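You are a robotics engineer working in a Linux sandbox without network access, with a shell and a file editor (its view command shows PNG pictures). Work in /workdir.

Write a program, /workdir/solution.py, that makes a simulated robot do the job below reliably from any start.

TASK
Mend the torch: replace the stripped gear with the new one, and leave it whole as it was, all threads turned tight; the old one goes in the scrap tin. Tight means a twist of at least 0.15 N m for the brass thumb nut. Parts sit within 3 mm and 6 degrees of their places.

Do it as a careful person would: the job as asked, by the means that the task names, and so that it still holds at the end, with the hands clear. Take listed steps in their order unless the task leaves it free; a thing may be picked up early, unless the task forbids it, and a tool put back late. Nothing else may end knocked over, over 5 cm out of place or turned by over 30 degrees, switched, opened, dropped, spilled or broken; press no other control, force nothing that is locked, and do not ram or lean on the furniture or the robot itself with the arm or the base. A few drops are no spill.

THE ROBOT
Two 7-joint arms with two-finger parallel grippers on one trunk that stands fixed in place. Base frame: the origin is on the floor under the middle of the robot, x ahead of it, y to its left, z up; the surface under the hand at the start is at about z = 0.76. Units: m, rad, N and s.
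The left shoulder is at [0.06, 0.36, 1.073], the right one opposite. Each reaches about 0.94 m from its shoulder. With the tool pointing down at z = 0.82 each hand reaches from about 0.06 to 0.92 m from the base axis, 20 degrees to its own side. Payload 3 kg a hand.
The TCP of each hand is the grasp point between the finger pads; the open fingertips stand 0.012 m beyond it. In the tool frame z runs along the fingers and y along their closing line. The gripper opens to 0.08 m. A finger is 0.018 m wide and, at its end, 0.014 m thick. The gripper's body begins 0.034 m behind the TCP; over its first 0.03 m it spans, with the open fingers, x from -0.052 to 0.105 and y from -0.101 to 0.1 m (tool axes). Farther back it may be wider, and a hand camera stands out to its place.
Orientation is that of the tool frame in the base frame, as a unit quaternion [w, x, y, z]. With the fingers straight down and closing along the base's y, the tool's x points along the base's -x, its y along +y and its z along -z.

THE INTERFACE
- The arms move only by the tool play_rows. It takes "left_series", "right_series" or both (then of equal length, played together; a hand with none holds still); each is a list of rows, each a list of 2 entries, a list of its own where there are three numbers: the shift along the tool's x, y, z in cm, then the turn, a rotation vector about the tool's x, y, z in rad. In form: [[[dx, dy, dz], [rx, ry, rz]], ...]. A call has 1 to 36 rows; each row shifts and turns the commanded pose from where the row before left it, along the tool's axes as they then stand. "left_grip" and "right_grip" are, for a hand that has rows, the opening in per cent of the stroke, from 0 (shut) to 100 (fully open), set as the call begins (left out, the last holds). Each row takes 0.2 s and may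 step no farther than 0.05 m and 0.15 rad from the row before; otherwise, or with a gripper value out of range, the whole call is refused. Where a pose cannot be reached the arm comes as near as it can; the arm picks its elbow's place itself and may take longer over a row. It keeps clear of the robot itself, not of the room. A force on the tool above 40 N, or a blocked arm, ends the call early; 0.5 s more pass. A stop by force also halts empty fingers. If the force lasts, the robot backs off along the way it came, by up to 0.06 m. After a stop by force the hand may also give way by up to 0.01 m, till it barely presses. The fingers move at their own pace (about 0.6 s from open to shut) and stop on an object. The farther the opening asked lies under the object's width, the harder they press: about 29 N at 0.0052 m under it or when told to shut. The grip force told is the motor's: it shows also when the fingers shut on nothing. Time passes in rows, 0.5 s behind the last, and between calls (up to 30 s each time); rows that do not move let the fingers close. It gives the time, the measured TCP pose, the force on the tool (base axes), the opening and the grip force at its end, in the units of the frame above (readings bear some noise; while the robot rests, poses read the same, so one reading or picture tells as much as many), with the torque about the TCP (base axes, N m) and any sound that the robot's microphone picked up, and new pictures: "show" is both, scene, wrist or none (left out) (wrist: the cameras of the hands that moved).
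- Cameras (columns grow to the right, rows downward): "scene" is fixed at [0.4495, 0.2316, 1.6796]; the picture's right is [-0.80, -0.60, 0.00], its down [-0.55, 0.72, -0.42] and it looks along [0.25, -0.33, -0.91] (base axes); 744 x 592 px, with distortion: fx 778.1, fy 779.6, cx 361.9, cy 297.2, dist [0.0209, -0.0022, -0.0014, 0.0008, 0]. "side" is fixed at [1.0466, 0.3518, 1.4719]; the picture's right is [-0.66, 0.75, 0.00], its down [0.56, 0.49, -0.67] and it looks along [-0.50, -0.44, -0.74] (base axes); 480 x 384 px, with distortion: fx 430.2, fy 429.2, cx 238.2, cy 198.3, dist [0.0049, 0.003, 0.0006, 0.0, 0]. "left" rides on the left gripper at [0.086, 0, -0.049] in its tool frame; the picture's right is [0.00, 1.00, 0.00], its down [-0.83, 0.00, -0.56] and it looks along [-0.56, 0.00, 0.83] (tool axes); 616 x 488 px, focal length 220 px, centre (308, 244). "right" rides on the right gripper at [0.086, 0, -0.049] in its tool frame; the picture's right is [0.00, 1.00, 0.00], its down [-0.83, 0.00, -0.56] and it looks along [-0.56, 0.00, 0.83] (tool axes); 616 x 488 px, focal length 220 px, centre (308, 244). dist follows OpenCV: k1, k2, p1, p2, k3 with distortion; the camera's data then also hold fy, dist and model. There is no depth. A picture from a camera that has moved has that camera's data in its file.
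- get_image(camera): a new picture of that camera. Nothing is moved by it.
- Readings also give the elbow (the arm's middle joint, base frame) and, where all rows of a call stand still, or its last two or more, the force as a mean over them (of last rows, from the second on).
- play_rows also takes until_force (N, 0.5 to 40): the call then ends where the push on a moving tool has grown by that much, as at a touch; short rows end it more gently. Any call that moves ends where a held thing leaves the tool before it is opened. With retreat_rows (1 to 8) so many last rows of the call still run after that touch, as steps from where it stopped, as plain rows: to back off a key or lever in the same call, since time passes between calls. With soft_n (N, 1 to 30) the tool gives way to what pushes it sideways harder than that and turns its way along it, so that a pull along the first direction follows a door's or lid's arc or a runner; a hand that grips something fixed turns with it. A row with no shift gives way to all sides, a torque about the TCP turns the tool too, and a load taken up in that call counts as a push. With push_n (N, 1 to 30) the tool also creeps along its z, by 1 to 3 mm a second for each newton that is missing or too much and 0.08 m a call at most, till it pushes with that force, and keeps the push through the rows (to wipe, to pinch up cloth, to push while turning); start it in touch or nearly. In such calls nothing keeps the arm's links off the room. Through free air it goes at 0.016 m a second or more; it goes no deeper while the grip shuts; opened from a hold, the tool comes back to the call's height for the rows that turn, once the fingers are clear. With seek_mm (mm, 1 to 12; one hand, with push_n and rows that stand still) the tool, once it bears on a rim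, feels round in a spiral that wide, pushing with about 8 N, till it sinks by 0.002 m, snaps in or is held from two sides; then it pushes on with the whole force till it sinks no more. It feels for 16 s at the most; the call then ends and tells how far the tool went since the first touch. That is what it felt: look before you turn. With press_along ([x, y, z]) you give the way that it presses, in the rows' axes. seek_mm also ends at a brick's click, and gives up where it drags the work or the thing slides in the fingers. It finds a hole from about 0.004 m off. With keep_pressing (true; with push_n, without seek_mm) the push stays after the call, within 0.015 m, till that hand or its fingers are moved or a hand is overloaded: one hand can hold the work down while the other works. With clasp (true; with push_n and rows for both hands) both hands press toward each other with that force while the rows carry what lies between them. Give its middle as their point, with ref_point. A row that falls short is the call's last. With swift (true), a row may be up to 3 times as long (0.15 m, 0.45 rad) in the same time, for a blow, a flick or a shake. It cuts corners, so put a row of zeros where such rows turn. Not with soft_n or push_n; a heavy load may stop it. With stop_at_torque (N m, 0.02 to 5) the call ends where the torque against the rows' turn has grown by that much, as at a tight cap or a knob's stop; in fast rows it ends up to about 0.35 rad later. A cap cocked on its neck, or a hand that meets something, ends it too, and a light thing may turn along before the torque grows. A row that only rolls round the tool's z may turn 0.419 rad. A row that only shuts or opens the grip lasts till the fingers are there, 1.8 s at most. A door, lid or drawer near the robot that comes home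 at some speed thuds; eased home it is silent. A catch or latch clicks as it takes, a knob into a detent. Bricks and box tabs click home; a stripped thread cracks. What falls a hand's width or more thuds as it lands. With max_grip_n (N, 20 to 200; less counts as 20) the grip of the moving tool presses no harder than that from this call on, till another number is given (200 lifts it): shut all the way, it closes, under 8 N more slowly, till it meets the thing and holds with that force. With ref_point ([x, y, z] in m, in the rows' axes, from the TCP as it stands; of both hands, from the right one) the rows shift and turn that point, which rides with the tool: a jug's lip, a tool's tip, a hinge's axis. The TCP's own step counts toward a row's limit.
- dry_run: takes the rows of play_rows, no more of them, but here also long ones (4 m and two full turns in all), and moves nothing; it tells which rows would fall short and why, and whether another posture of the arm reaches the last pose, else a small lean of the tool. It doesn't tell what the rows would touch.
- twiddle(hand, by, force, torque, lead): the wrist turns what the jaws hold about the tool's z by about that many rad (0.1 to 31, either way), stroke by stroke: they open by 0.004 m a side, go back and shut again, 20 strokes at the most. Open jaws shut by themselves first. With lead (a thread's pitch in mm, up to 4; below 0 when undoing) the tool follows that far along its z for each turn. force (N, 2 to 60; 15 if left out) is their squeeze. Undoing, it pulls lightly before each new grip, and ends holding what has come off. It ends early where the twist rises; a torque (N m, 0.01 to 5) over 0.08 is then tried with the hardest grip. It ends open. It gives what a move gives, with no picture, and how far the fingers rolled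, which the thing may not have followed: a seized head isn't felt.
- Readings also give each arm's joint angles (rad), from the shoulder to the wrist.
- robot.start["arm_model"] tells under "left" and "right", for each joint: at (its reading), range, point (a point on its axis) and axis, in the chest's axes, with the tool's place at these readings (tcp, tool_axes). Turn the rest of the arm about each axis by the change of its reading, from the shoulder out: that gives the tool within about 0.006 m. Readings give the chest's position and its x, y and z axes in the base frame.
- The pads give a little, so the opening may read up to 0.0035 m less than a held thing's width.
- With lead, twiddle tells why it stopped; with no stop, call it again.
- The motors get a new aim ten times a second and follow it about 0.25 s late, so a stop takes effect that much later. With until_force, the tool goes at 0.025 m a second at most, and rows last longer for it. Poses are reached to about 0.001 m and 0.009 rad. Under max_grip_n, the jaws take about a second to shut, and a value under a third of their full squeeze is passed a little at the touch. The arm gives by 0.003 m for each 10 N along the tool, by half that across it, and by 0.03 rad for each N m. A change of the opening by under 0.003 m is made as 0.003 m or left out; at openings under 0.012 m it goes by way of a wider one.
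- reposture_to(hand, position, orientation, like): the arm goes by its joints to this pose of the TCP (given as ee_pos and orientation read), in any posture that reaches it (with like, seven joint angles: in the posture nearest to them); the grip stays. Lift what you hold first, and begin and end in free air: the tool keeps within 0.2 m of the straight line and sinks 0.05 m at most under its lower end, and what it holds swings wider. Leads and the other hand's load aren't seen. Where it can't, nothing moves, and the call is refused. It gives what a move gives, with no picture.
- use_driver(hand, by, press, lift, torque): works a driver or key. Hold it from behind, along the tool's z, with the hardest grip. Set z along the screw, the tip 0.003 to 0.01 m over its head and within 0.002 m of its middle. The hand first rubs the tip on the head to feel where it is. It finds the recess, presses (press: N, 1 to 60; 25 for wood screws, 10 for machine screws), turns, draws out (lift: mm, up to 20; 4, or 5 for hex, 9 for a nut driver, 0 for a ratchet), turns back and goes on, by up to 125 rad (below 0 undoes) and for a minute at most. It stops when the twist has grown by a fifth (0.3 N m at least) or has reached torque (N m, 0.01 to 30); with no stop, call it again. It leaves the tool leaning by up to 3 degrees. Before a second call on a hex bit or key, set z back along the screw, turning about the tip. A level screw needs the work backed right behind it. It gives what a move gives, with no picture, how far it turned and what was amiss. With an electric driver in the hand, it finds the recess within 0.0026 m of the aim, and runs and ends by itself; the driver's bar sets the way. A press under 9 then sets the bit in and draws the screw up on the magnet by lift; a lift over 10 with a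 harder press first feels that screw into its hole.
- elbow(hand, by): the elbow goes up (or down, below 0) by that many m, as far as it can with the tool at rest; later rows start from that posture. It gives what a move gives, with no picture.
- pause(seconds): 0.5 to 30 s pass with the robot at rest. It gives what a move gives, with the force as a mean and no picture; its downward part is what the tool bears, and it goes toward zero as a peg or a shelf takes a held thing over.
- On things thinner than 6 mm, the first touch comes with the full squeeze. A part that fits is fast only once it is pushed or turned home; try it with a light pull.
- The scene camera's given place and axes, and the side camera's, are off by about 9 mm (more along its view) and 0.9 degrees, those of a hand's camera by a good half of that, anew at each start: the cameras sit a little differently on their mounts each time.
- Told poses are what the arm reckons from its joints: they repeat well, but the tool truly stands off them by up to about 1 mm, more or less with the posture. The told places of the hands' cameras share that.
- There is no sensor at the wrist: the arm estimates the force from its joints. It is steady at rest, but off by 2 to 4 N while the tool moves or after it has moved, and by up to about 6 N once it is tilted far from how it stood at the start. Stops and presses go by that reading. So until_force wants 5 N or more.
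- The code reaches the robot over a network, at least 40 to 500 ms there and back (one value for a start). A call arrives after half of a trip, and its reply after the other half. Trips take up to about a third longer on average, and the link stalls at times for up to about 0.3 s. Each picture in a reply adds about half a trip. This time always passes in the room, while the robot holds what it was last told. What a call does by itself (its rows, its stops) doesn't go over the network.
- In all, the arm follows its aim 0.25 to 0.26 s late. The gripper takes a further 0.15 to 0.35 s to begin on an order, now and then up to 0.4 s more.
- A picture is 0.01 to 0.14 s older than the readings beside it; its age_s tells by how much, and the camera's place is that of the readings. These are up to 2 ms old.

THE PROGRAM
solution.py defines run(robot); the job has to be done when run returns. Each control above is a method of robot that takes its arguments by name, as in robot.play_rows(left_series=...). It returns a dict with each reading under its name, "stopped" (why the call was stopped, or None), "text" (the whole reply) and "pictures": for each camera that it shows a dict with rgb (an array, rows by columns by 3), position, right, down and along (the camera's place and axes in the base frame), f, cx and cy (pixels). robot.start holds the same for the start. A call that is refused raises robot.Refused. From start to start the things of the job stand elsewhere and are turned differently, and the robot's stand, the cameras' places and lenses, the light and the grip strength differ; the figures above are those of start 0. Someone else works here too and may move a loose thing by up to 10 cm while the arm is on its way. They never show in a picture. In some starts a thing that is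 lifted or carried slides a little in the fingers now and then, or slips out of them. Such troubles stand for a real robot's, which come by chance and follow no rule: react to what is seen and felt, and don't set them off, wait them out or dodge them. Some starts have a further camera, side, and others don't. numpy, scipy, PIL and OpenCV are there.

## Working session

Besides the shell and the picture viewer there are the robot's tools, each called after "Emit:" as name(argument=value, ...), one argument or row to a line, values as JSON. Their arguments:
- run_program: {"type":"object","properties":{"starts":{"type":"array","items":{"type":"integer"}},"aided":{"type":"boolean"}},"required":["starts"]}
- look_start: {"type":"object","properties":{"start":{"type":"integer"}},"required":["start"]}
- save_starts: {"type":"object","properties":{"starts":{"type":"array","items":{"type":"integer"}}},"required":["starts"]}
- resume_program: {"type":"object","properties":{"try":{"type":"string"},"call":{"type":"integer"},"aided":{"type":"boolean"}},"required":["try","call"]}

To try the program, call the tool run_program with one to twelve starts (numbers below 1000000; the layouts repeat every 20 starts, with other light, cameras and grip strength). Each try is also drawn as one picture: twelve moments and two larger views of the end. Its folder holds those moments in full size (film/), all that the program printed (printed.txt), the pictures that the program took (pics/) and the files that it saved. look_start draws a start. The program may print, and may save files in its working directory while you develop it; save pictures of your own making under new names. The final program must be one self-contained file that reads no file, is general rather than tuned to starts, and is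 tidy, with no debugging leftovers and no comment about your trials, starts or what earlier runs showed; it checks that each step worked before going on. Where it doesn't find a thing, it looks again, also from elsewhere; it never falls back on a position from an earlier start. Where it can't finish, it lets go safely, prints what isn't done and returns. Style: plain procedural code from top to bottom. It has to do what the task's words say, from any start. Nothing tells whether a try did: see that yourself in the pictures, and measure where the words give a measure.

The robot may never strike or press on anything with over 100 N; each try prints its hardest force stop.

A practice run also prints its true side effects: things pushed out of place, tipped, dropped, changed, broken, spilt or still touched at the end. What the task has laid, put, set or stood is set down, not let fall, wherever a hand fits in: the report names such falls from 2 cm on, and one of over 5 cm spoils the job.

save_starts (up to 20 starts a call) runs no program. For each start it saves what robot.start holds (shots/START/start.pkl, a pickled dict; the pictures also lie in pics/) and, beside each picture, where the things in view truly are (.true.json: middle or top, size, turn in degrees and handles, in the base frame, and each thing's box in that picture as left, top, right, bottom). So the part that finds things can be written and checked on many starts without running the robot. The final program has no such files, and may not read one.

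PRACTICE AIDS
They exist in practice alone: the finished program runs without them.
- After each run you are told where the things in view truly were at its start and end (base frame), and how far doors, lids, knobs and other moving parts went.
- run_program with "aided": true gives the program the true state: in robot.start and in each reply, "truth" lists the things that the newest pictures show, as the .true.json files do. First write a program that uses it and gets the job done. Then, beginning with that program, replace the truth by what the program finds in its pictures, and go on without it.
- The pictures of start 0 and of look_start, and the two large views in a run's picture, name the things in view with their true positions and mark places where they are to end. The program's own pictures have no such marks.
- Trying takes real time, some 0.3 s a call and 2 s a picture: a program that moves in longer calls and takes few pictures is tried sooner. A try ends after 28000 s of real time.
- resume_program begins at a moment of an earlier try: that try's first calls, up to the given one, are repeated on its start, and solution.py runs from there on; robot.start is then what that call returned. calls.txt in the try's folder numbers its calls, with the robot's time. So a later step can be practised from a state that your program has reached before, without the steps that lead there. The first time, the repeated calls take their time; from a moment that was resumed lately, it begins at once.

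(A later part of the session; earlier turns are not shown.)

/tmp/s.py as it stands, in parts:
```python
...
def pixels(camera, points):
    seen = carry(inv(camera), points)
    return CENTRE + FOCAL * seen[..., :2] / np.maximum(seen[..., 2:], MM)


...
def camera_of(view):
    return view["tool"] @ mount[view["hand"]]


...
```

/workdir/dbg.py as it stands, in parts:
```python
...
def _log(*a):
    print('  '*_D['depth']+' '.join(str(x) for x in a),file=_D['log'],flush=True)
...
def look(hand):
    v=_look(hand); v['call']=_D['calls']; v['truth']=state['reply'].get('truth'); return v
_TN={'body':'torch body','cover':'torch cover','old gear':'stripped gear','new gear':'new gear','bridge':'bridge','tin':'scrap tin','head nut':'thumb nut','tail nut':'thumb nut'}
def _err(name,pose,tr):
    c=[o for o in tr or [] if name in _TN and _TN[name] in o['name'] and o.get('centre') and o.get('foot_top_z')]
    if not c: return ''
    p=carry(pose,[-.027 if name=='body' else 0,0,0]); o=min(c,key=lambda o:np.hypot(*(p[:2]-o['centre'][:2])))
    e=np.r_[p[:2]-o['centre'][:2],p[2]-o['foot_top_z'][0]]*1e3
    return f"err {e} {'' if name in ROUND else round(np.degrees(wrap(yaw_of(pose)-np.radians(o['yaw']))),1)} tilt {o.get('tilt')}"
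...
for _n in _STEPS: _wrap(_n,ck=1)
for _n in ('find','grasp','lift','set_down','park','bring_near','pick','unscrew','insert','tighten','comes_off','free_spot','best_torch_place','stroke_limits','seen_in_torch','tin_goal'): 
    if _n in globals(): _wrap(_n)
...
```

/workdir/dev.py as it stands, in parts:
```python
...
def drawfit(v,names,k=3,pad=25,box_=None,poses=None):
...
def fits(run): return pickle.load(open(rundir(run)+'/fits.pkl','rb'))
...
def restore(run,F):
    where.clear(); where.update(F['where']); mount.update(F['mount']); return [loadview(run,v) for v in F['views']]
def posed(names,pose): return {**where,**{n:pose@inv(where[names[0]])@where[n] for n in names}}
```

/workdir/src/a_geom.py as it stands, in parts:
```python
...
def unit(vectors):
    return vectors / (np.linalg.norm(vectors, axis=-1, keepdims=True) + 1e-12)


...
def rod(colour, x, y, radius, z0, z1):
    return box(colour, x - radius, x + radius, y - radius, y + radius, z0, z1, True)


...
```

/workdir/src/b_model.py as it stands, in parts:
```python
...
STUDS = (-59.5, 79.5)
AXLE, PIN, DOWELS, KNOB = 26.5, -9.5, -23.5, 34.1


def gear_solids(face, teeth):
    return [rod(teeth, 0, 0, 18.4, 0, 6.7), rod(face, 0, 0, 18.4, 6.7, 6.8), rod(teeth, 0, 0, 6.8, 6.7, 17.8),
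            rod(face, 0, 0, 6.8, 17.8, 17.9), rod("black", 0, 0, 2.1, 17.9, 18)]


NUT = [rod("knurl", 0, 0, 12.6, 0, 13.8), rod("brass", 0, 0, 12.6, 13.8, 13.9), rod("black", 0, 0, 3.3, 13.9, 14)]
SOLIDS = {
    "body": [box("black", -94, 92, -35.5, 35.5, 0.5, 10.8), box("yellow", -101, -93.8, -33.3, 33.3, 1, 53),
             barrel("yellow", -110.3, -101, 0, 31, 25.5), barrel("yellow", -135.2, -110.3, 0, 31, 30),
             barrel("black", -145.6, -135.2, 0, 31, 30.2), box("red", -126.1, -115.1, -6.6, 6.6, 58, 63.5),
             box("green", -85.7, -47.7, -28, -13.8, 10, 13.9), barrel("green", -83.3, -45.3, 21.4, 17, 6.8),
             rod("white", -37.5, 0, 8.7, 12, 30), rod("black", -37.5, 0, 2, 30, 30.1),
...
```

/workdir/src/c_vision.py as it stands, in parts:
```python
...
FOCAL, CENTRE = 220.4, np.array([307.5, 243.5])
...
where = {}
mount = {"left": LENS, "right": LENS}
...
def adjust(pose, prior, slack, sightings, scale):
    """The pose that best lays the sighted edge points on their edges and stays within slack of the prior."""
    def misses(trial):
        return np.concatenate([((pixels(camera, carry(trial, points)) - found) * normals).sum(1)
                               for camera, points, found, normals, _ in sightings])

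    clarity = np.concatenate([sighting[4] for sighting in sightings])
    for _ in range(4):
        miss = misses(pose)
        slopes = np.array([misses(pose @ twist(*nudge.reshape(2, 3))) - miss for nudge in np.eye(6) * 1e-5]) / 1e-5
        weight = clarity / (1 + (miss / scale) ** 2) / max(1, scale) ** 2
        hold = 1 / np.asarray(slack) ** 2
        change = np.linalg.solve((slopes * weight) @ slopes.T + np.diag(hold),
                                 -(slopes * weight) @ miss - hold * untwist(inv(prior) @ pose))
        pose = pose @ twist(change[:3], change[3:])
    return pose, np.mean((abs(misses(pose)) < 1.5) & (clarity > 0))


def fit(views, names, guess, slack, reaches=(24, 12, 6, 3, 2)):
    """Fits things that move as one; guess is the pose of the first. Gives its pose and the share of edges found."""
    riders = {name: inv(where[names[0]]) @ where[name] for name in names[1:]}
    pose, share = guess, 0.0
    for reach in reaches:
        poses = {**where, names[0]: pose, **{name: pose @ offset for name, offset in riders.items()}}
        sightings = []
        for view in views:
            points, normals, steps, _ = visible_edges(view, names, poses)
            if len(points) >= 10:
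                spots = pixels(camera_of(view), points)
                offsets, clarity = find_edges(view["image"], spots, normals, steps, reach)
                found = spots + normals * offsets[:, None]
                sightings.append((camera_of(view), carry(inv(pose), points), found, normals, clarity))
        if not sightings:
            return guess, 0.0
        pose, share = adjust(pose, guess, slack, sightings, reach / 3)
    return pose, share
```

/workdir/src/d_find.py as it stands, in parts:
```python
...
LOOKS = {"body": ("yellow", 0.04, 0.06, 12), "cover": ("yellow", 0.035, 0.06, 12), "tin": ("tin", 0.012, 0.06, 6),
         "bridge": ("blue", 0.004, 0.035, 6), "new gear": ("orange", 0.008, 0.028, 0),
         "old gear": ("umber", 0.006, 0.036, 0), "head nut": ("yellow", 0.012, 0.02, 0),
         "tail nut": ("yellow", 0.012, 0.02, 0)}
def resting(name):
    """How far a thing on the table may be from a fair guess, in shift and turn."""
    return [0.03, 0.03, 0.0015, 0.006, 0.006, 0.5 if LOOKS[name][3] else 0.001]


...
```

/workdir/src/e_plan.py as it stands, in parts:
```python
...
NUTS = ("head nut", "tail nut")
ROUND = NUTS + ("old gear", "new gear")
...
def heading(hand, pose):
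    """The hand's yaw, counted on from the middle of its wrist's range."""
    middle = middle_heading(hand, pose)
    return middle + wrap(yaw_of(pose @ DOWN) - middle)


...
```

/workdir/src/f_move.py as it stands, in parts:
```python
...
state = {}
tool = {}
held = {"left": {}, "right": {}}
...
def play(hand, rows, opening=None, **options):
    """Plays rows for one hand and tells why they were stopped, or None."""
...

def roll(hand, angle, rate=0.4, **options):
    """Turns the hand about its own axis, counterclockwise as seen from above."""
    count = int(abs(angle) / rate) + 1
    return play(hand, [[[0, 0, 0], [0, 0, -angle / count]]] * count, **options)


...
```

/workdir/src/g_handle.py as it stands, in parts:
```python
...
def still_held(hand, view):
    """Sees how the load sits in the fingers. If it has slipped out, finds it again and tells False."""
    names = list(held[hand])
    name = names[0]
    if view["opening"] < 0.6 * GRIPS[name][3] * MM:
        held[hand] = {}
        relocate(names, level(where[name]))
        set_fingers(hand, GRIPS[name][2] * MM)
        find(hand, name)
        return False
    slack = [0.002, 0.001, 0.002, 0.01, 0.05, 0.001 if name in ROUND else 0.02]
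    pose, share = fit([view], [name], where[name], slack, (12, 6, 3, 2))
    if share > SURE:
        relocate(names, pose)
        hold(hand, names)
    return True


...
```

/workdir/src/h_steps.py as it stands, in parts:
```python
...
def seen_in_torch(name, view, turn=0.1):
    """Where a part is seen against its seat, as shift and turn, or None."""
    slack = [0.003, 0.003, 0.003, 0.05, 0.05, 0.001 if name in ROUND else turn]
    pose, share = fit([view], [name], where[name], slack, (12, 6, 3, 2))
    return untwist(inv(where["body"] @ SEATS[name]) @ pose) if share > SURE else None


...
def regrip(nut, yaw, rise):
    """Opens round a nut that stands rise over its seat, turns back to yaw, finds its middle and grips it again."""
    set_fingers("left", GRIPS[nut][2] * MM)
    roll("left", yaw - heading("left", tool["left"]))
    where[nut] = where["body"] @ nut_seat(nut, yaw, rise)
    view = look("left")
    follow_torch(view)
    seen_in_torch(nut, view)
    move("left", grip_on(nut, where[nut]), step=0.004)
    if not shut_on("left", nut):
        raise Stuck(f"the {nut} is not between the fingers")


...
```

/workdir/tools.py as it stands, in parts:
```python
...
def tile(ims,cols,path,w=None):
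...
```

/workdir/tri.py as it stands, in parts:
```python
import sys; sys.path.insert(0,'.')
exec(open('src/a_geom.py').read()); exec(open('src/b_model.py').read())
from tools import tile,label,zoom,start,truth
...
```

View /workdir/v/a.png

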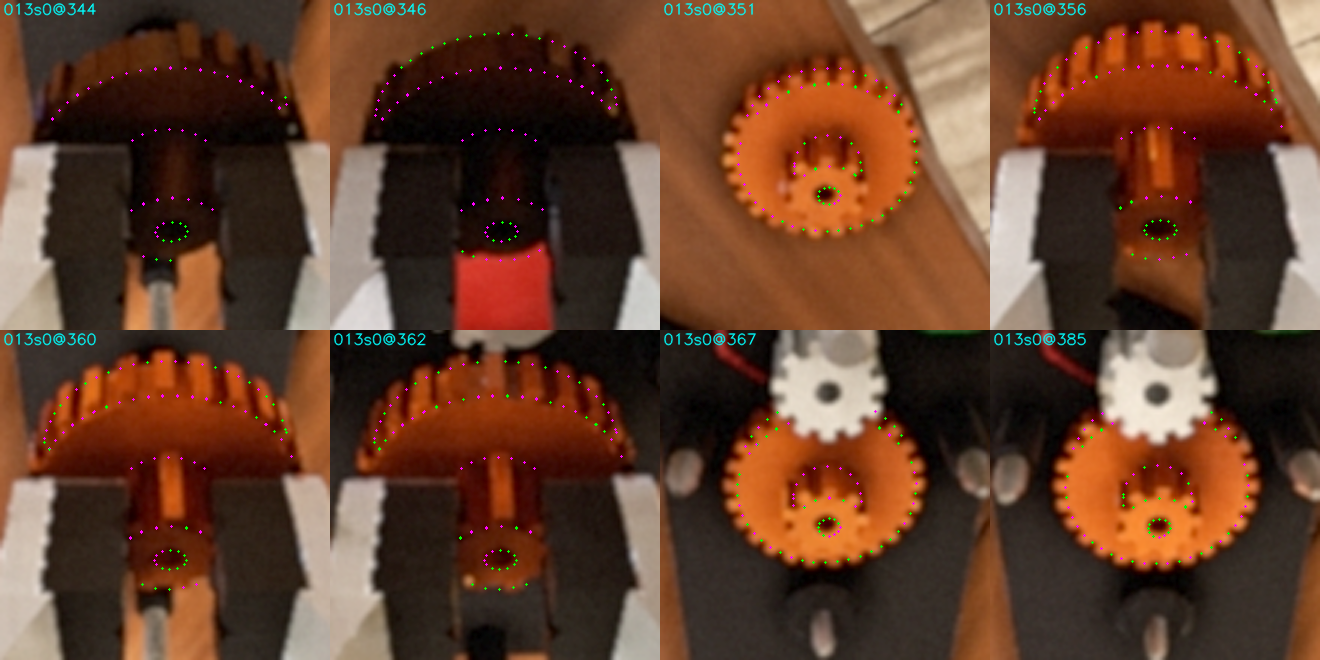

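```bash
cd /workdir && cat > t5.py <<'E'
from dev import *
ims=[]
for run,calls in (('013_start8',(42,60,72,85,87)),('013_start0',None)):
  Fs=[F for F in fits(run) if F['names'][0] in NUTS]
  if calls is None: calls=[Fs[i]['views'][0]['call'] for i in (3,len(Fs)-5,-1)]
  for F in Fs:
    if F['views'][0]['call'] in calls:
        v=restore(run,F)[0]
        u=pixels(camera_of(v),F['guess'][:3,3]+[0,0,.007]).astype(int)
        ims.append(drawfit(v,F['names'],k=4,box_=(u[0]-42,u[1]-42,u[0]+42,u[1]+42),poses=posed(F['names'],F['guess'])))
tile(ims,4,'v/a.png')
E
python3 t5.py; grep -n "nut q=\|comes_off\|stroke_limits \[" runs/013_start0/log.txt | cut -c1-150 | awk 'NR%4==0' | tail -32; cat bun.py | head -60
```

```text
97:    < stroke_limits [-3.5354, 1.0646] 0s
118:    < stroke_limits [-3.5360, 1.0640] 0s
139:    < stroke_limits [-3.5351, 1.0649] 0s
159:    < stroke_limits [-3.5365, 1.0635] 0s
174:      fit@94 head nut q=0.24 (690.2 66.6 851.7 y60.9) d=[ 0.5 -0.3 -0.7 -0.8 15.6  0. ] err [ 0.2 -0.4 -0.3]  tilt 0
207:      fit@109 tail nut q=0.47 (734.8 -65.8 810.8 y-38.0) d=[ 1.3  0.6 -0.6  4.2 11.4  0. ] err [-0.2  0.2 -0.2]  tilt 0
227:      fit@121 tail nut q=0.58 (732.7 -64.1 812.1 y-38.0) d=[-1.4  0.6  0.3 20.6 -1.7 -0. ] err [-1.3  0.9  1.1]  tilt 0
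247:      fit@133 tail nut q=0.53 (733.9 -64.8 811.5 y-37.8) d=[ 0.3 -0.3 -0.3 -9.2  7.2  0. ] err [-0.1 -0.8 -0.5]  tilt 0
267:      fit@145 tail nut q=0.49 (734.5 -63.9 812.1 y-37.9) d=[  0.   -0.1  -0.1 -14.3  12.1  -0. ] err [0.5 0.1 0.1]  tilt 0
287:      fit@157 tail nut q=0.44 (734.7 -63.4 812.2 y-38.0) d=[ 0.4 -0.1 -0.3 -8.7  6.  -0. ] err [-0.3 -0.4 -0.8]  tilt 0
307:      fit@169 tail nut q=0.44 (734.8 -62.0 813.1 y-37.4) d=[ -0.4  -0.3  -0.  -12.7  17.8   0. ] err [-0.2  0.   0.1]  tilt 0
327:      fit@181 tail nut q=0.48 (736.2 -61.3 813.0 y-37.4) d=[ 0.2 -0.1 -0.3 -1.2 11.2  0. ] err [ 0.2 -0.3 -0. ]  tilt 0
347:      fit@193 tail nut q=0.45 (736.7 -60.5 813.4 y-37.5) d=[ 0.4 -0.2 -0.4  5.5  3.5  0. ] err [ 0.7 -0.5 -0.6]  tilt 0
367:      fit@205 tail nut q=0.52 (736.0 -59.8 813.9 y-37.6) d=[  0.   -0.6  -0.3 -12.9  14.4   0. ] err [-0.   0.2 -0.1]  tilt 0
387:      fit@217 tail nut q=0.50 (736.9 -59.7 813.8 y-37.4) d=[ 0.7 -0.2 -0.6 -4.4  7.5  0. ] err [-0.1 -0.7 -0.2]  tilt 0
407:      fit@229 tail nut q=0.41 (737.3 -57.9 814.6 y-37.4) d=[-0.1  0.3 -0.   8.7 10.4  0. ] err [-0.7  0.1 -0.4]  tilt 0
427:      fit@241 tail nut q=0.48 (736.7 -58.2 815.1 y-37.5) d=[-0.3 -0.1  0.1 -4.2  3.7 -0. ] err [-0.3 -0.2  0.1]  tilt 0
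447:      fit@253 tail nut q=0.50 (737.3 -58.5 815.4 y-37.3) d=[ 0.4  0.1 -0.5  1.8 15.9  0. ] err [ 0.3 -0.5 -0.6]  tilt 0
467:      fit@265 tail nut q=0.58 (736.8 -58.1 815.9 y-37.5) d=[ 0.1  0.1 -0.2 -3.9 16.3  0. ] err [-0.2 -0.1 -0.1]  tilt 0
487:      fit@277 tail nut q=0.47 (736.4 -57.7 816.5 y-37.3) d=[-0.2 -0.1 -0.1 10.7 15.4  0. ] err [-0.6  0.3  0.5]  tilt 0
507:      fit@289 tail nut q=0.47 (736.6 -57.9 816.3 y-37.3) d=[ 0.6 -0.2 -0.6 -0.7 15.9 -0. ] err [ 0.6  0.1 -0.7]  tilt 0
527:      fit@301 tail nut q=0.44 (736.1 -56.7 817.3 y-37.2) d=[-0.8  0.   0.3 11.2 17.1 -0. ] err [-0.9  1.3  0.3]  tilt 0
545:      fit@310 tail nut q=0.87 (747.9 278.7 788.7 y0.1) d=[-0.5  0.6 -1.  -2.6  0.4  0. ] err [-0.1 -0.3 -0.3]  tilt 1
from dev import *
import dev, fcal
D=dict(bx0=-92.5,bx1=92,by=35,bz0=1,bz1=11.5,fx0=-99,fx1=-93,fy=35.3,fz1=52,fz0=1,nr=26,hx1=-110,hx0=-136.5,hz=31,hr=29,zx0=-146,zr=29.5,sx0=-127,sx1=-115,sy=6,sz=63,
 gx0=-86,gx1=-48,gy0=-28,gy1=-14,gz=13.5,tx0=-85,tx1=-45,ty=22,tz=18,tr=5.3,wx=-37,wr=7.6,wz=30,wb=1.7,px=-10,pr=1.5,pz=24,ax=26,ar=1.5,az0=20,az1=29,
 s1=-60,s2=80,por=4.3,poz=48,str_=2.4,stz=63.5,dx=-23,dy=24.5,dpr=4,dr=2.2,dz0=31,dz=39,
 cz=39,cy=36,cx=92.5,colz=52,colr=10,hole=3,ribx=-17,riby=7,ribz=52,hubr=9.5,hubz=73,armx=41,army=5,armz0=62,armz1=68,kx=35,kr=6,kz=86,
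 brx=19,bry=32,brz=3,brr=2.8,nutr=12,nutz=14,nutb=2.7,gr=17.3,gz1=6,pir=5.8,piz=18,gb=1.9,tinx=42.5,tiny=35,tinz=22,tinz0=0,beta=0)
def model(d):
    globals().update({'_'+k:v for k,v in d.items()})
    gear=lambda face,teeth:[rod(teeth,0,0,_gr,0,_gz1),rod(face,0,0,_gr,_gz1,_gz1+.1),rod(teeth,0,0,_pir,_gz1,_piz),rod(face,0,0,_pir,_piz,_piz+.1),rod('black',0,0,_gb,_piz+.1,_piz+.2)]
    nut=[rod('knurl',0,0,_nutr,0,_nutz),rod('brass',0,0,_nutr,_nutz,_nutz+.1),rod('black',0,0,_nutb,_nutz+.1,_nutz+.2)]
    return {'body':[box('black',_bx0,_bx1,-_by,_by,_bz0,_bz1),box('yellow',_fx0,_fx1,-_fy,_fy,_fz0,_fz1),barrel('yellow',_hx1,_fx0,0,_hz,_nr),barrel('yellow',_hx0,_hx1,0,_hz,_hr),barrel('black',_zx0,_hx0,0,_hz,_zr),box('red',_sx0,_sx1,-_sy,_sy,58,_sz),
      box('green',_gx0,_gx1,_gy0,_gy1,11,_gz),barrel('green',_tx0,_tx1,_ty,_tz,_tr),rod('white',_wx,0,_wr,12,_wz),rod('black',_wx,0,_wb,_wz,_wz+.1),rod('steel',_px,0,_pr,12,_pz),rod('black',_ax,0,7,12,_az0),rod('steel',_ax,0,_ar,_az0,_az1),
      *[rod('black',x,0,_por,12,_poz) for x in (_s1,_s2)],*[rod('steel',x,0,_str_,_poz,_stz) for x in (_s1,_s2)],*[rod('black',_dx,y,_dpr,12,_dz0) for y in (-_dy,_dy)],*[rod('steel',_dx,y,_dr,_dz0,_dz) for y in (-_dy,_dy)]],
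     'cover':[box('yellow',-_cx,_cx,-_cy,_cy,0,_cz),box('yellow',_ribx,17,-_riby,_riby,_cz,_ribz),rod('yellow',_ax,0,_colr,_cz,_colz),*[rod('black',x,0,_hole,_cz,_cz+.1) for x in (_s1,_s2)]],
     'crank':[rod('grey',0,0,_hubr,_colz,_hubz),box('grey',0,_armx,-_army,_army,_armz0,_armz1),rod('red',_kx,0,_kr,_armz1,_kz)],
     'bridge':[box('blue',-_brx,_brx,-_bry,_bry,0,_brz),box('blue',-11,11,-5,5,3,15),*[rod('black',0,y,_brr,_brz,_brz+.1) for y in (-_dy,_dy)]],
     'head nut':nut,'tail nut':nut,'new gear':gear('orange','rust'),'old gear':gear('brown','umber'),'tin':[box('tin',-_tinx,_tinx,-_tiny,_tiny,_tinz0,_tinz)]}
def rel(d,n):
    return {'body':frame(),'cover':frame(0,0,.012),'crank':frame(d['ax']*MM,0,.012),'head nut':frame(d['s1']*MM,0,.012+d['cz']*MM),'tail nut':frame(d['s2']*MM,0,.012+d['cz']*MM)}[n]
if os.path.exists('D.pkl'): D.update(pickle.load(open('D.pkl','rb')))
def VC(run,name,h='left'):
    c=L(run,name); v=V(run,name,h); v['read']=v['tool']
    C=np.eye(4); C[:3,:3]=Rotation.from_matrix(np.array([c['right'],c['down'],c['along']]).T).as_matrix(); C[:3,3]=c['position']; v['tool']=C@inv(LENS); return v
def leaf(o): return frame(*o['centre'][:2],.76,np.radians(o['yaw']+90))@frame(-.068)
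def scenes():
    S=[]; CL=['body','cover','crank','head nut','tail nut']
    for s in (2,5,8,13,17,19):
        t=truth(s); vs=[VC(f'009_start{s}',n) for n in ['sl1']+[f't{k}' for k in range(8)]]
        lf=[o for v in vs for o in v['truth'] if o['name']=='leaflet'][0]
        S.append(dict(s=s,views=vs,fixed={'leaflet':leaf(lf),'table':frame(.4,.8,.76)},groups=[[CL,tpose(t['torch cover'],.76)],[['new gear'],tpose(t['new gear'],.76)],[['tin'],tpose(t['scrap tin'],.76)]]))
    t=truth(14); fx={'leaflet':frame(.925,.255,.76),'table':frame(.705,.59,.76)}
    for ns,extra in ((['a%d'%k for k in range(8)]+['b0'],'bo'),(['c%d'%k for k in range(8)]+['b5'],'o'),(['e%d'%k for k in range(8)]+['d5'],'')):
        T=frame(.7735,.2655,.76,np.radians(-83))@frame(.027); C=frame(.72,.045,.76,-np.pi/2)
        g=[[['body'],T],[['bridge'],T@frame(-.023,0,.031) if 'b' in extra else frame(.799,.46,.76,-np.pi/2)],[['old gear'],T@frame(-.01,0,.012) if 'o' in extra else frame(.799,.53,.76)],[['new gear'],frame(.813,.1,.76)],[['head nut'],frame(.7,.449,.76)],[['tail nut'],frame(.7,.399,.76)],[['cover'],C]]
        S.append(dict(s=14,views=[VC('008',n) for n in ns],fixed=dict(fx,crank=C@frame(.026,0,-.004,np.radians(-93))),groups=g))
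    return S
def poses(sc,d):
    p=dict(sc['fixed'])
    for names,T in sc['groups']:
        for n in names: p[n]=T@rel(d,n) if len(names)>1 else T
    return p
if __name__=='__main__':
    Ls,ms=pickle.load(open('Ls2.pkl','rb')); body=Ls[-1]
    S=scenes()
    for sc,(g,_) in zip(S,pickle.load(open('Sc.pkl','rb'))):
        for a,b in zip(sc['groups'],g): a[1]=frame(*b[1][:2,3],a[1][2,3],yaw_of(b[1]))
    K=list(D); D0=dict(D); starts=sorted({sc['s'] for sc in S})
    X0=np.array([l[:2] for l in Ls[:-1]]).ravel(); X=X0.copy(); nl=len(X)
    for sc in S:
        sc['T0']=[g[1] for g in sc['groups']]
        for v in sc['views']: v['tool0']=v['tool']; v['g']=fcal.prep(v['rgb'])
    fixed={'cx':.3,'cy':.3,'brx':.3,'bry':.3}
    for it,reach in enumerate((3,2,2,2)):
        M=model(D); SOLIDS.update(M); dM={k:(model({**D,k:D[k]+.01}),{**D,k:D[k]+.01}) for k in K}
        o_m=len(K)+nl; o=o_m+6*len(starts); idx={}
        for i,sc in enumerate(S):
            for j in range(len(sc['groups'])): idx['g',i,j]=o; o+=6
            for j in range(len(sc['views'])): idx['v',i,j]=o; o+=6
        H=np.zeros((o,o)); b=np.zeros(o); stats={}; cols={}
```

View /workdir/v/a.png

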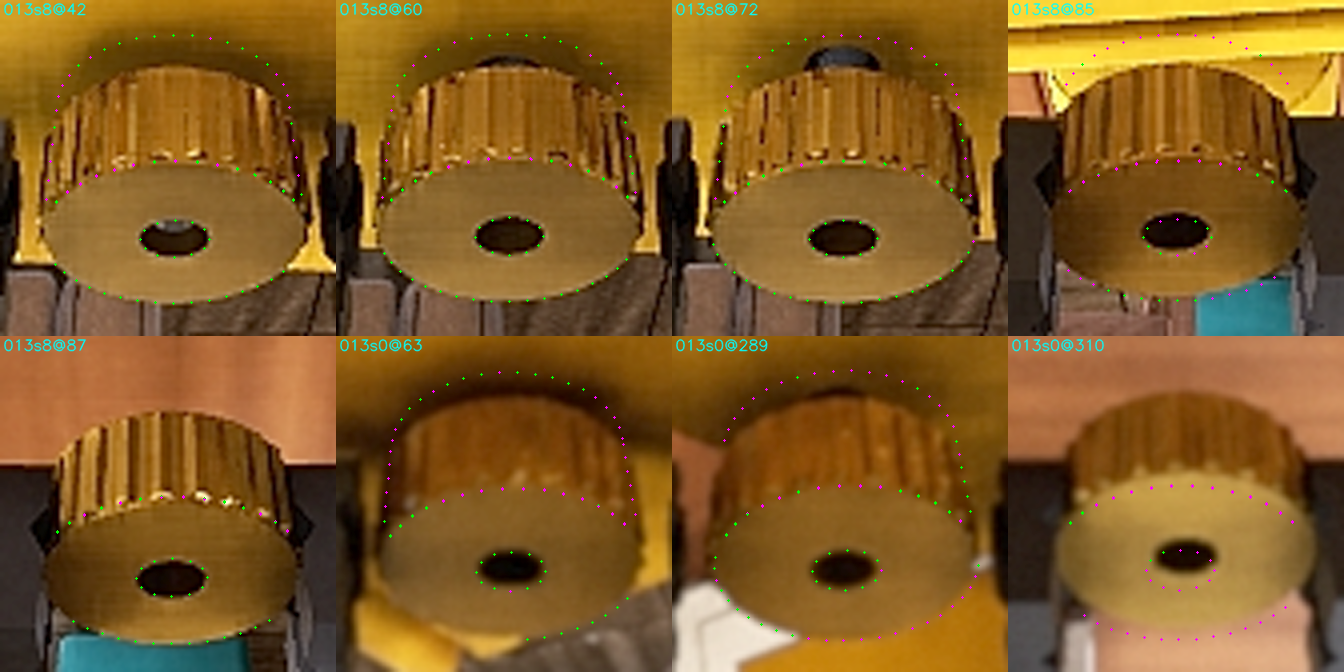

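```bash
cd /workdir
python3 - <<'E'
import re
def sub(f,a,b,n=1):
    s=open(f).read(); assert a in s,(f,a); open(f,'w').write(s.replace(a,b) if n==0 else s.replace(a,b,n))
sub('src/c_vision.py','''    return pose, np.mean((abs(misses(pose)) < 1.5) & (clarity > 0))''','''    return pose, np.mean((abs(misses(pose)) < max(1.5, 2.25 * scale)) & (clarity > 0))''')
sub('src/c_vision.py','''    pose, share = guess, 0.0
    for reach in reaches:
''','''    distance = min(np.linalg.norm((camera_of(view) - guess)[:3, 3]) for view in views)
    pose, share = guess, 0.0
    for reach in np.maximum(reaches, TOOTH * FOCAL / distance if "gear" in names[0] else 0):
''')
sub('src/b_model.py','AXLE, PIN, DOWELS, KNOB = 26.5, -9.5, -23.5, 34.1\n','AXLE, PIN, DOWELS, KNOB = 26.5, -9.5, -23.5, 34.1\nTOOTH = 0.0022\n')
E
cat > t6.py <<'E'
from dev import *
import itertools
data=[]
for run in ('013_start0','013_start8','013_start14'):
  for F in fits(run):
    if F['names'][0] in ROUND: data.append((run,F,restore(run,F)))
print(len(data))
def ev(kind,slack=[.002,.002,.002,.001,.001,.001]):
    out=[]
    for run,F,vs in data:
        if kind not in F['names'][0]: continue
        where.clear(); where.update(F['where']); mount.update(F['mount'])
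        p,q=fit(vs,F['names'],F['guess'],slack,(6,3,2))
        ray=unit(F['guess'][:3,3]-camera_of(vs[0])[:3,3]); d=(p-F['guess'])[:3,3]*1e3
        out.append((d@ray,np.linalg.norm(d-(d@ray)*ray),q))
    o=np.array(out); return o
data=[d for i,d in enumerate(data) if 'nut' not in d[1]['names'][0] or i%3==0]
for r,z0 in itertools.product((12.2,12.6),(3,4,5)):
    SOLIDS['head nut']=SOLIDS['tail nut']=[rod("knurl",0,0,5,0,z0),rod("knurl", 0, 0, r, z0, 13.8), rod("brass", 0, 0, r, 13.8, 13.9), rod("black", 0, 0, 3.1, 13.9, 14)]
    o=ev('nut'); print('nut',r,z0,o.mean(0),o.std(0),o[:,2].min())
for r,z0,z1,pr in itertools.product((18.8,19.4,20),(0,1),(5.5,6.7),(6.8,7.4)):
    face,teeth='orange','rust'
    SOLIDS['new gear']=[rod(teeth, 0, 0, r, z0, z1), rod(face, 0, 0, r, z1, z1+.1), rod(teeth, 0, 0, pr, z1, 17.8),rod(face, 0, 0, pr, 17.8, 17.9), rod("black", 0, 0, 2.1, 17.9, 18)]
    o=ev('new gear'); print('gear',r,z0,z1,pr,o.mean(0),o.std(0),o[:,2].min())
E
OMP_NUM_THREADS=1 python3 t6.py
```

```text
79
nut 12.2 3 [-1.47  0.54  0.48] [1.43 0.55 0.1 ] 0.22077922077922077
nut 12.2 4 [-1.62  0.56  0.49] [1.36 0.55 0.11] 0.24
nut 12.2 5 [-1.72  0.58  0.51] [1.45 0.55 0.14] 0.21333333333333335
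nut 12.6 3 [-0.15  0.48  0.51] [1.49 0.62 0.11] 0.25
nut 12.6 4 [-0.29  0.47  0.53] [1.47 0.53 0.14] 0.2236842105263158
nut 12.6 5 [-0.41  0.52  0.53] [1.47 0.6  0.12] 0.26666666666666666
gear 18.8 0 5.5 6.8 [-3.03  1.01  0.61] [2.08 0.51 0.15] 0.43119266055045874
gear 18.8 0 5.5 7.4 [-2.76  1.03  0.62] [2.16 0.55 0.16] 0.45045045045045046
gear 18.8 0 6.7 6.8 [-3.03  1.14  0.64] [2.15 0.34 0.15] 0.39215686274509803
gear 18.8 0 6.7 7.4 [-2.85  1.09  0.65] [1.99 0.37 0.17] 0.4339622641509434
gear 18.8 1 5.5 6.8 [-3.39  1.18  0.62] [2.07 0.56 0.14] 0.46153846153846156
gear 18.8 1 5.5 7.4 [-3.07  1.16  0.63] [1.96 0.7  0.17] 0.42452830188679247
gear 18.8 1 6.7 6.8 [-2.93  1.15  0.61] [2.12 0.54 0.16] 0.41
gear 18.8 1 6.7 7.4 [-2.97  1.11  0.63] [2.07 0.61 0.18] 0.4158415841584158
gear 19.4 0 5.5 6.8 [-2.32  1.01  0.62] [2.13 0.42 0.17] 0.4056603773584906
gear 19.4 0 5.5 7.4 [-2.14  1.01  0.64] [2.15 0.48 0.19] 0.41509433962264153
gear 19.4 0 6.7 6.8 [-2.01  1.09  0.66] [2.03 0.39 0.16] 0.4
gear 19.4 0 6.7 7.4 [-1.87  1.08  0.68] [2.04 0.39 0.18] 0.4056603773584906
gear 19.4 1 5.5 6.8 [-2.16  1.06  0.62] [1.71 0.56 0.16] 0.45714285714285713
gear 19.4 1 5.5 7.4 [-2.24  1.04  0.64] [1.63 0.62 0.19] 0.4485981308411215
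gear 19.4 1 6.7 6.8 [-2.04  0.99  0.64] [1.78 0.57 0.18] 0.3786407766990291
gear 19.4 1 6.7 7.4 [-2.11  1.02  0.66] [1.85 0.55 0.2 ] 0.4326923076923077
gear 20 0 5.5 6.8 [-0.72  0.84  0.61] [1.78 0.45 0.17] 0.4205607476635514
gear 20 0 5.5 7.4 [-0.71  0.83  0.63] [1.72 0.5  0.2 ] 0.40384615384615385
gear 20 0 6.7 6.8 [-0.63  0.98  0.65] [1.66 0.47 0.16] 0.41509433962264153
gear 20 0 6.7 7.4 [-0.54  0.98  0.67] [1.74 0.45 0.18] 0.4036697247706422
gear 20 1 5.5 6.8 [-1.18  0.95  0.62] [1.56 0.52 0.17] 0.4392523364485981
gear 20 1 5.5 7.4 [-1.17  0.97  0.63] [1.64 0.52 0.19] 0.4485981308411215
gear 20 1 6.7 6.8 [-0.98  1.01  0.62] [1.65 0.39 0.17] 0.3867924528301887
gear 20 1 6.7 7.4 [-0.88  1.02  0.65] [1.61 0.4  0.18] 0.37962962962962965
```

```bash
cd /workdir && cat > ed.py <<'E'
def sub(f,a,b,n=1):
    f='/workdir/'+f
    s=open(f).read(); assert a in s,(f,a); open(f,'w').write(s.replace(a,b) if n==0 else s.replace(a,b,n))
E
python3 - <<'E'
from ed import sub
sub('src/b_model.py','''    return [rod(teeth, 0, 0, 18.4, 0, 6.7), rod(face, 0, 0, 18.4, 6.7, 6.8), rod(teeth, 0, 0, 6.8, 6.7, 17.8),
            rod(face, 0, 0, 6.8, 17.8, 17.9), rod("black", 0, 0, 2.1, 17.9, 18)]''','''    return [rod(teeth, 0, 0, 19.4, 0, 6.7), rod(face, 0, 0, 19.4, 6.7, 6.8), rod(teeth, 0, 0, 7.2, 6.7, 17.8),
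            rod(face, 0, 0, 7.2, 17.8, 17.9), rod("black", 0, 0, 2.1, 17.9, 18)]''')
sub('src/b_model.py','''NUT = [rod("knurl", 0, 0, 12.6, 0, 13.8), rod("brass", 0, 0, 12.6, 13.8, 13.9), rod("black", 0, 0, 3.3, 13.9, 14)]''','''NUT = [rod("knurl", 0, 0, 5, 0, 4), rod("knurl", 0, 0, 12.6, 4, 13.8), rod("brass", 0, 0, 12.6, 13.8, 13.9),
       rod("black", 0, 0, 3.1, 13.9, 14)]''')
sub('src/d_find.py','''    return [0.03, 0.03, 0.0015, 0.006, 0.006, 0.5 if LOOKS[name][3] else 0.001]''','''    return [0.03, 0.03, 0.0015, 0.006, 0.006, 0.5] if LOOKS[name][3] else [0.03, 0.03, 0.0001, 0.002, 0.002, 0.001]''')
sub('src/g_handle.py','''    slack = [0.002, 0.001, 0.002, 0.01, 0.05, 0.001 if name in ROUND else 0.02]''','''    slack = [0.0001, 0.0001, 0.002, 0.002, 0.01, 0.001] if name in ROUND else [0.002, 0.001, 0.002, 0.01, 0.05, 0.02]''')
sub('src/h_steps.py','''    slack = [0.003, 0.003, 0.003, 0.05, 0.05, 0.001 if name in ROUND else turn]''','''    slack = [0.0001, 0.0001, 0.003, 0.01, 0.01, 0.001] if name in ROUND else [0.003, 0.003, 0.003, 0.05, 0.05, turn]''')
sub('src/f_move.py','''def roll(hand, angle, rate=0.4, **options):
    """Turns the hand about its own axis, counterclockwise as seen from above."""
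    count = int(abs(angle) / rate) + 1
    return play(hand, [[[0, 0, 0], [0, 0, -angle / count]]] * count, **options)''','''def roll(hand, angle, rate=0.4, rise=0.0, **options):
    """Turns the hand about its own axis, counterclockwise as seen from above, after drawing it back by rise."""
    count = int(abs(angle) / rate) + 1
    back = [[[0, 0, -100 * rise], [0, 0, 0]]] if rise else []
    return play(hand, back + [[[0, 0, 0], [0, 0, -angle / count]]] * count, **options)''')
sub('src/h_steps.py','''    roll("left", yaw - heading("left", tool["left"]))
''','''    roll("left", yaw - heading("left", tool["left"]), rise=0.01)
''')
sub('dbg.py','''v['truth']=state['reply'].get('truth'); return v''','''v['truth']=state['reply'].get('truth')
    for n in list(held[hand])[:1]: _log(f"look@{v['call']} held {n}",_err(n,where[n],v['truth']),f"w={v['opening']}")
    return v''')
sub('dbg.py',"'stroke_limits','seen_in_torch',","")
E
python3 mk.py && timeout 500 python3 mock.py 0 2>&1 | tail -5
```

```text
0 shift[-21.   0.]25 4.6 l:head nut(0.703,0.297,60)10 4.6 l:tail nut(0.748,0.277,0)10 l:cover(0.703,0.217,-30)10 l:bridge(0.627,-0.083,0)10 l:old gear(0.627,-0.143,-90)4 [right old gear 0] Done. 
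     gap 4 crank grasp:left:cover; reach 18 unscrew:tail nut; calls 318 looks 91 rows 2121 top 0.111 13s
```

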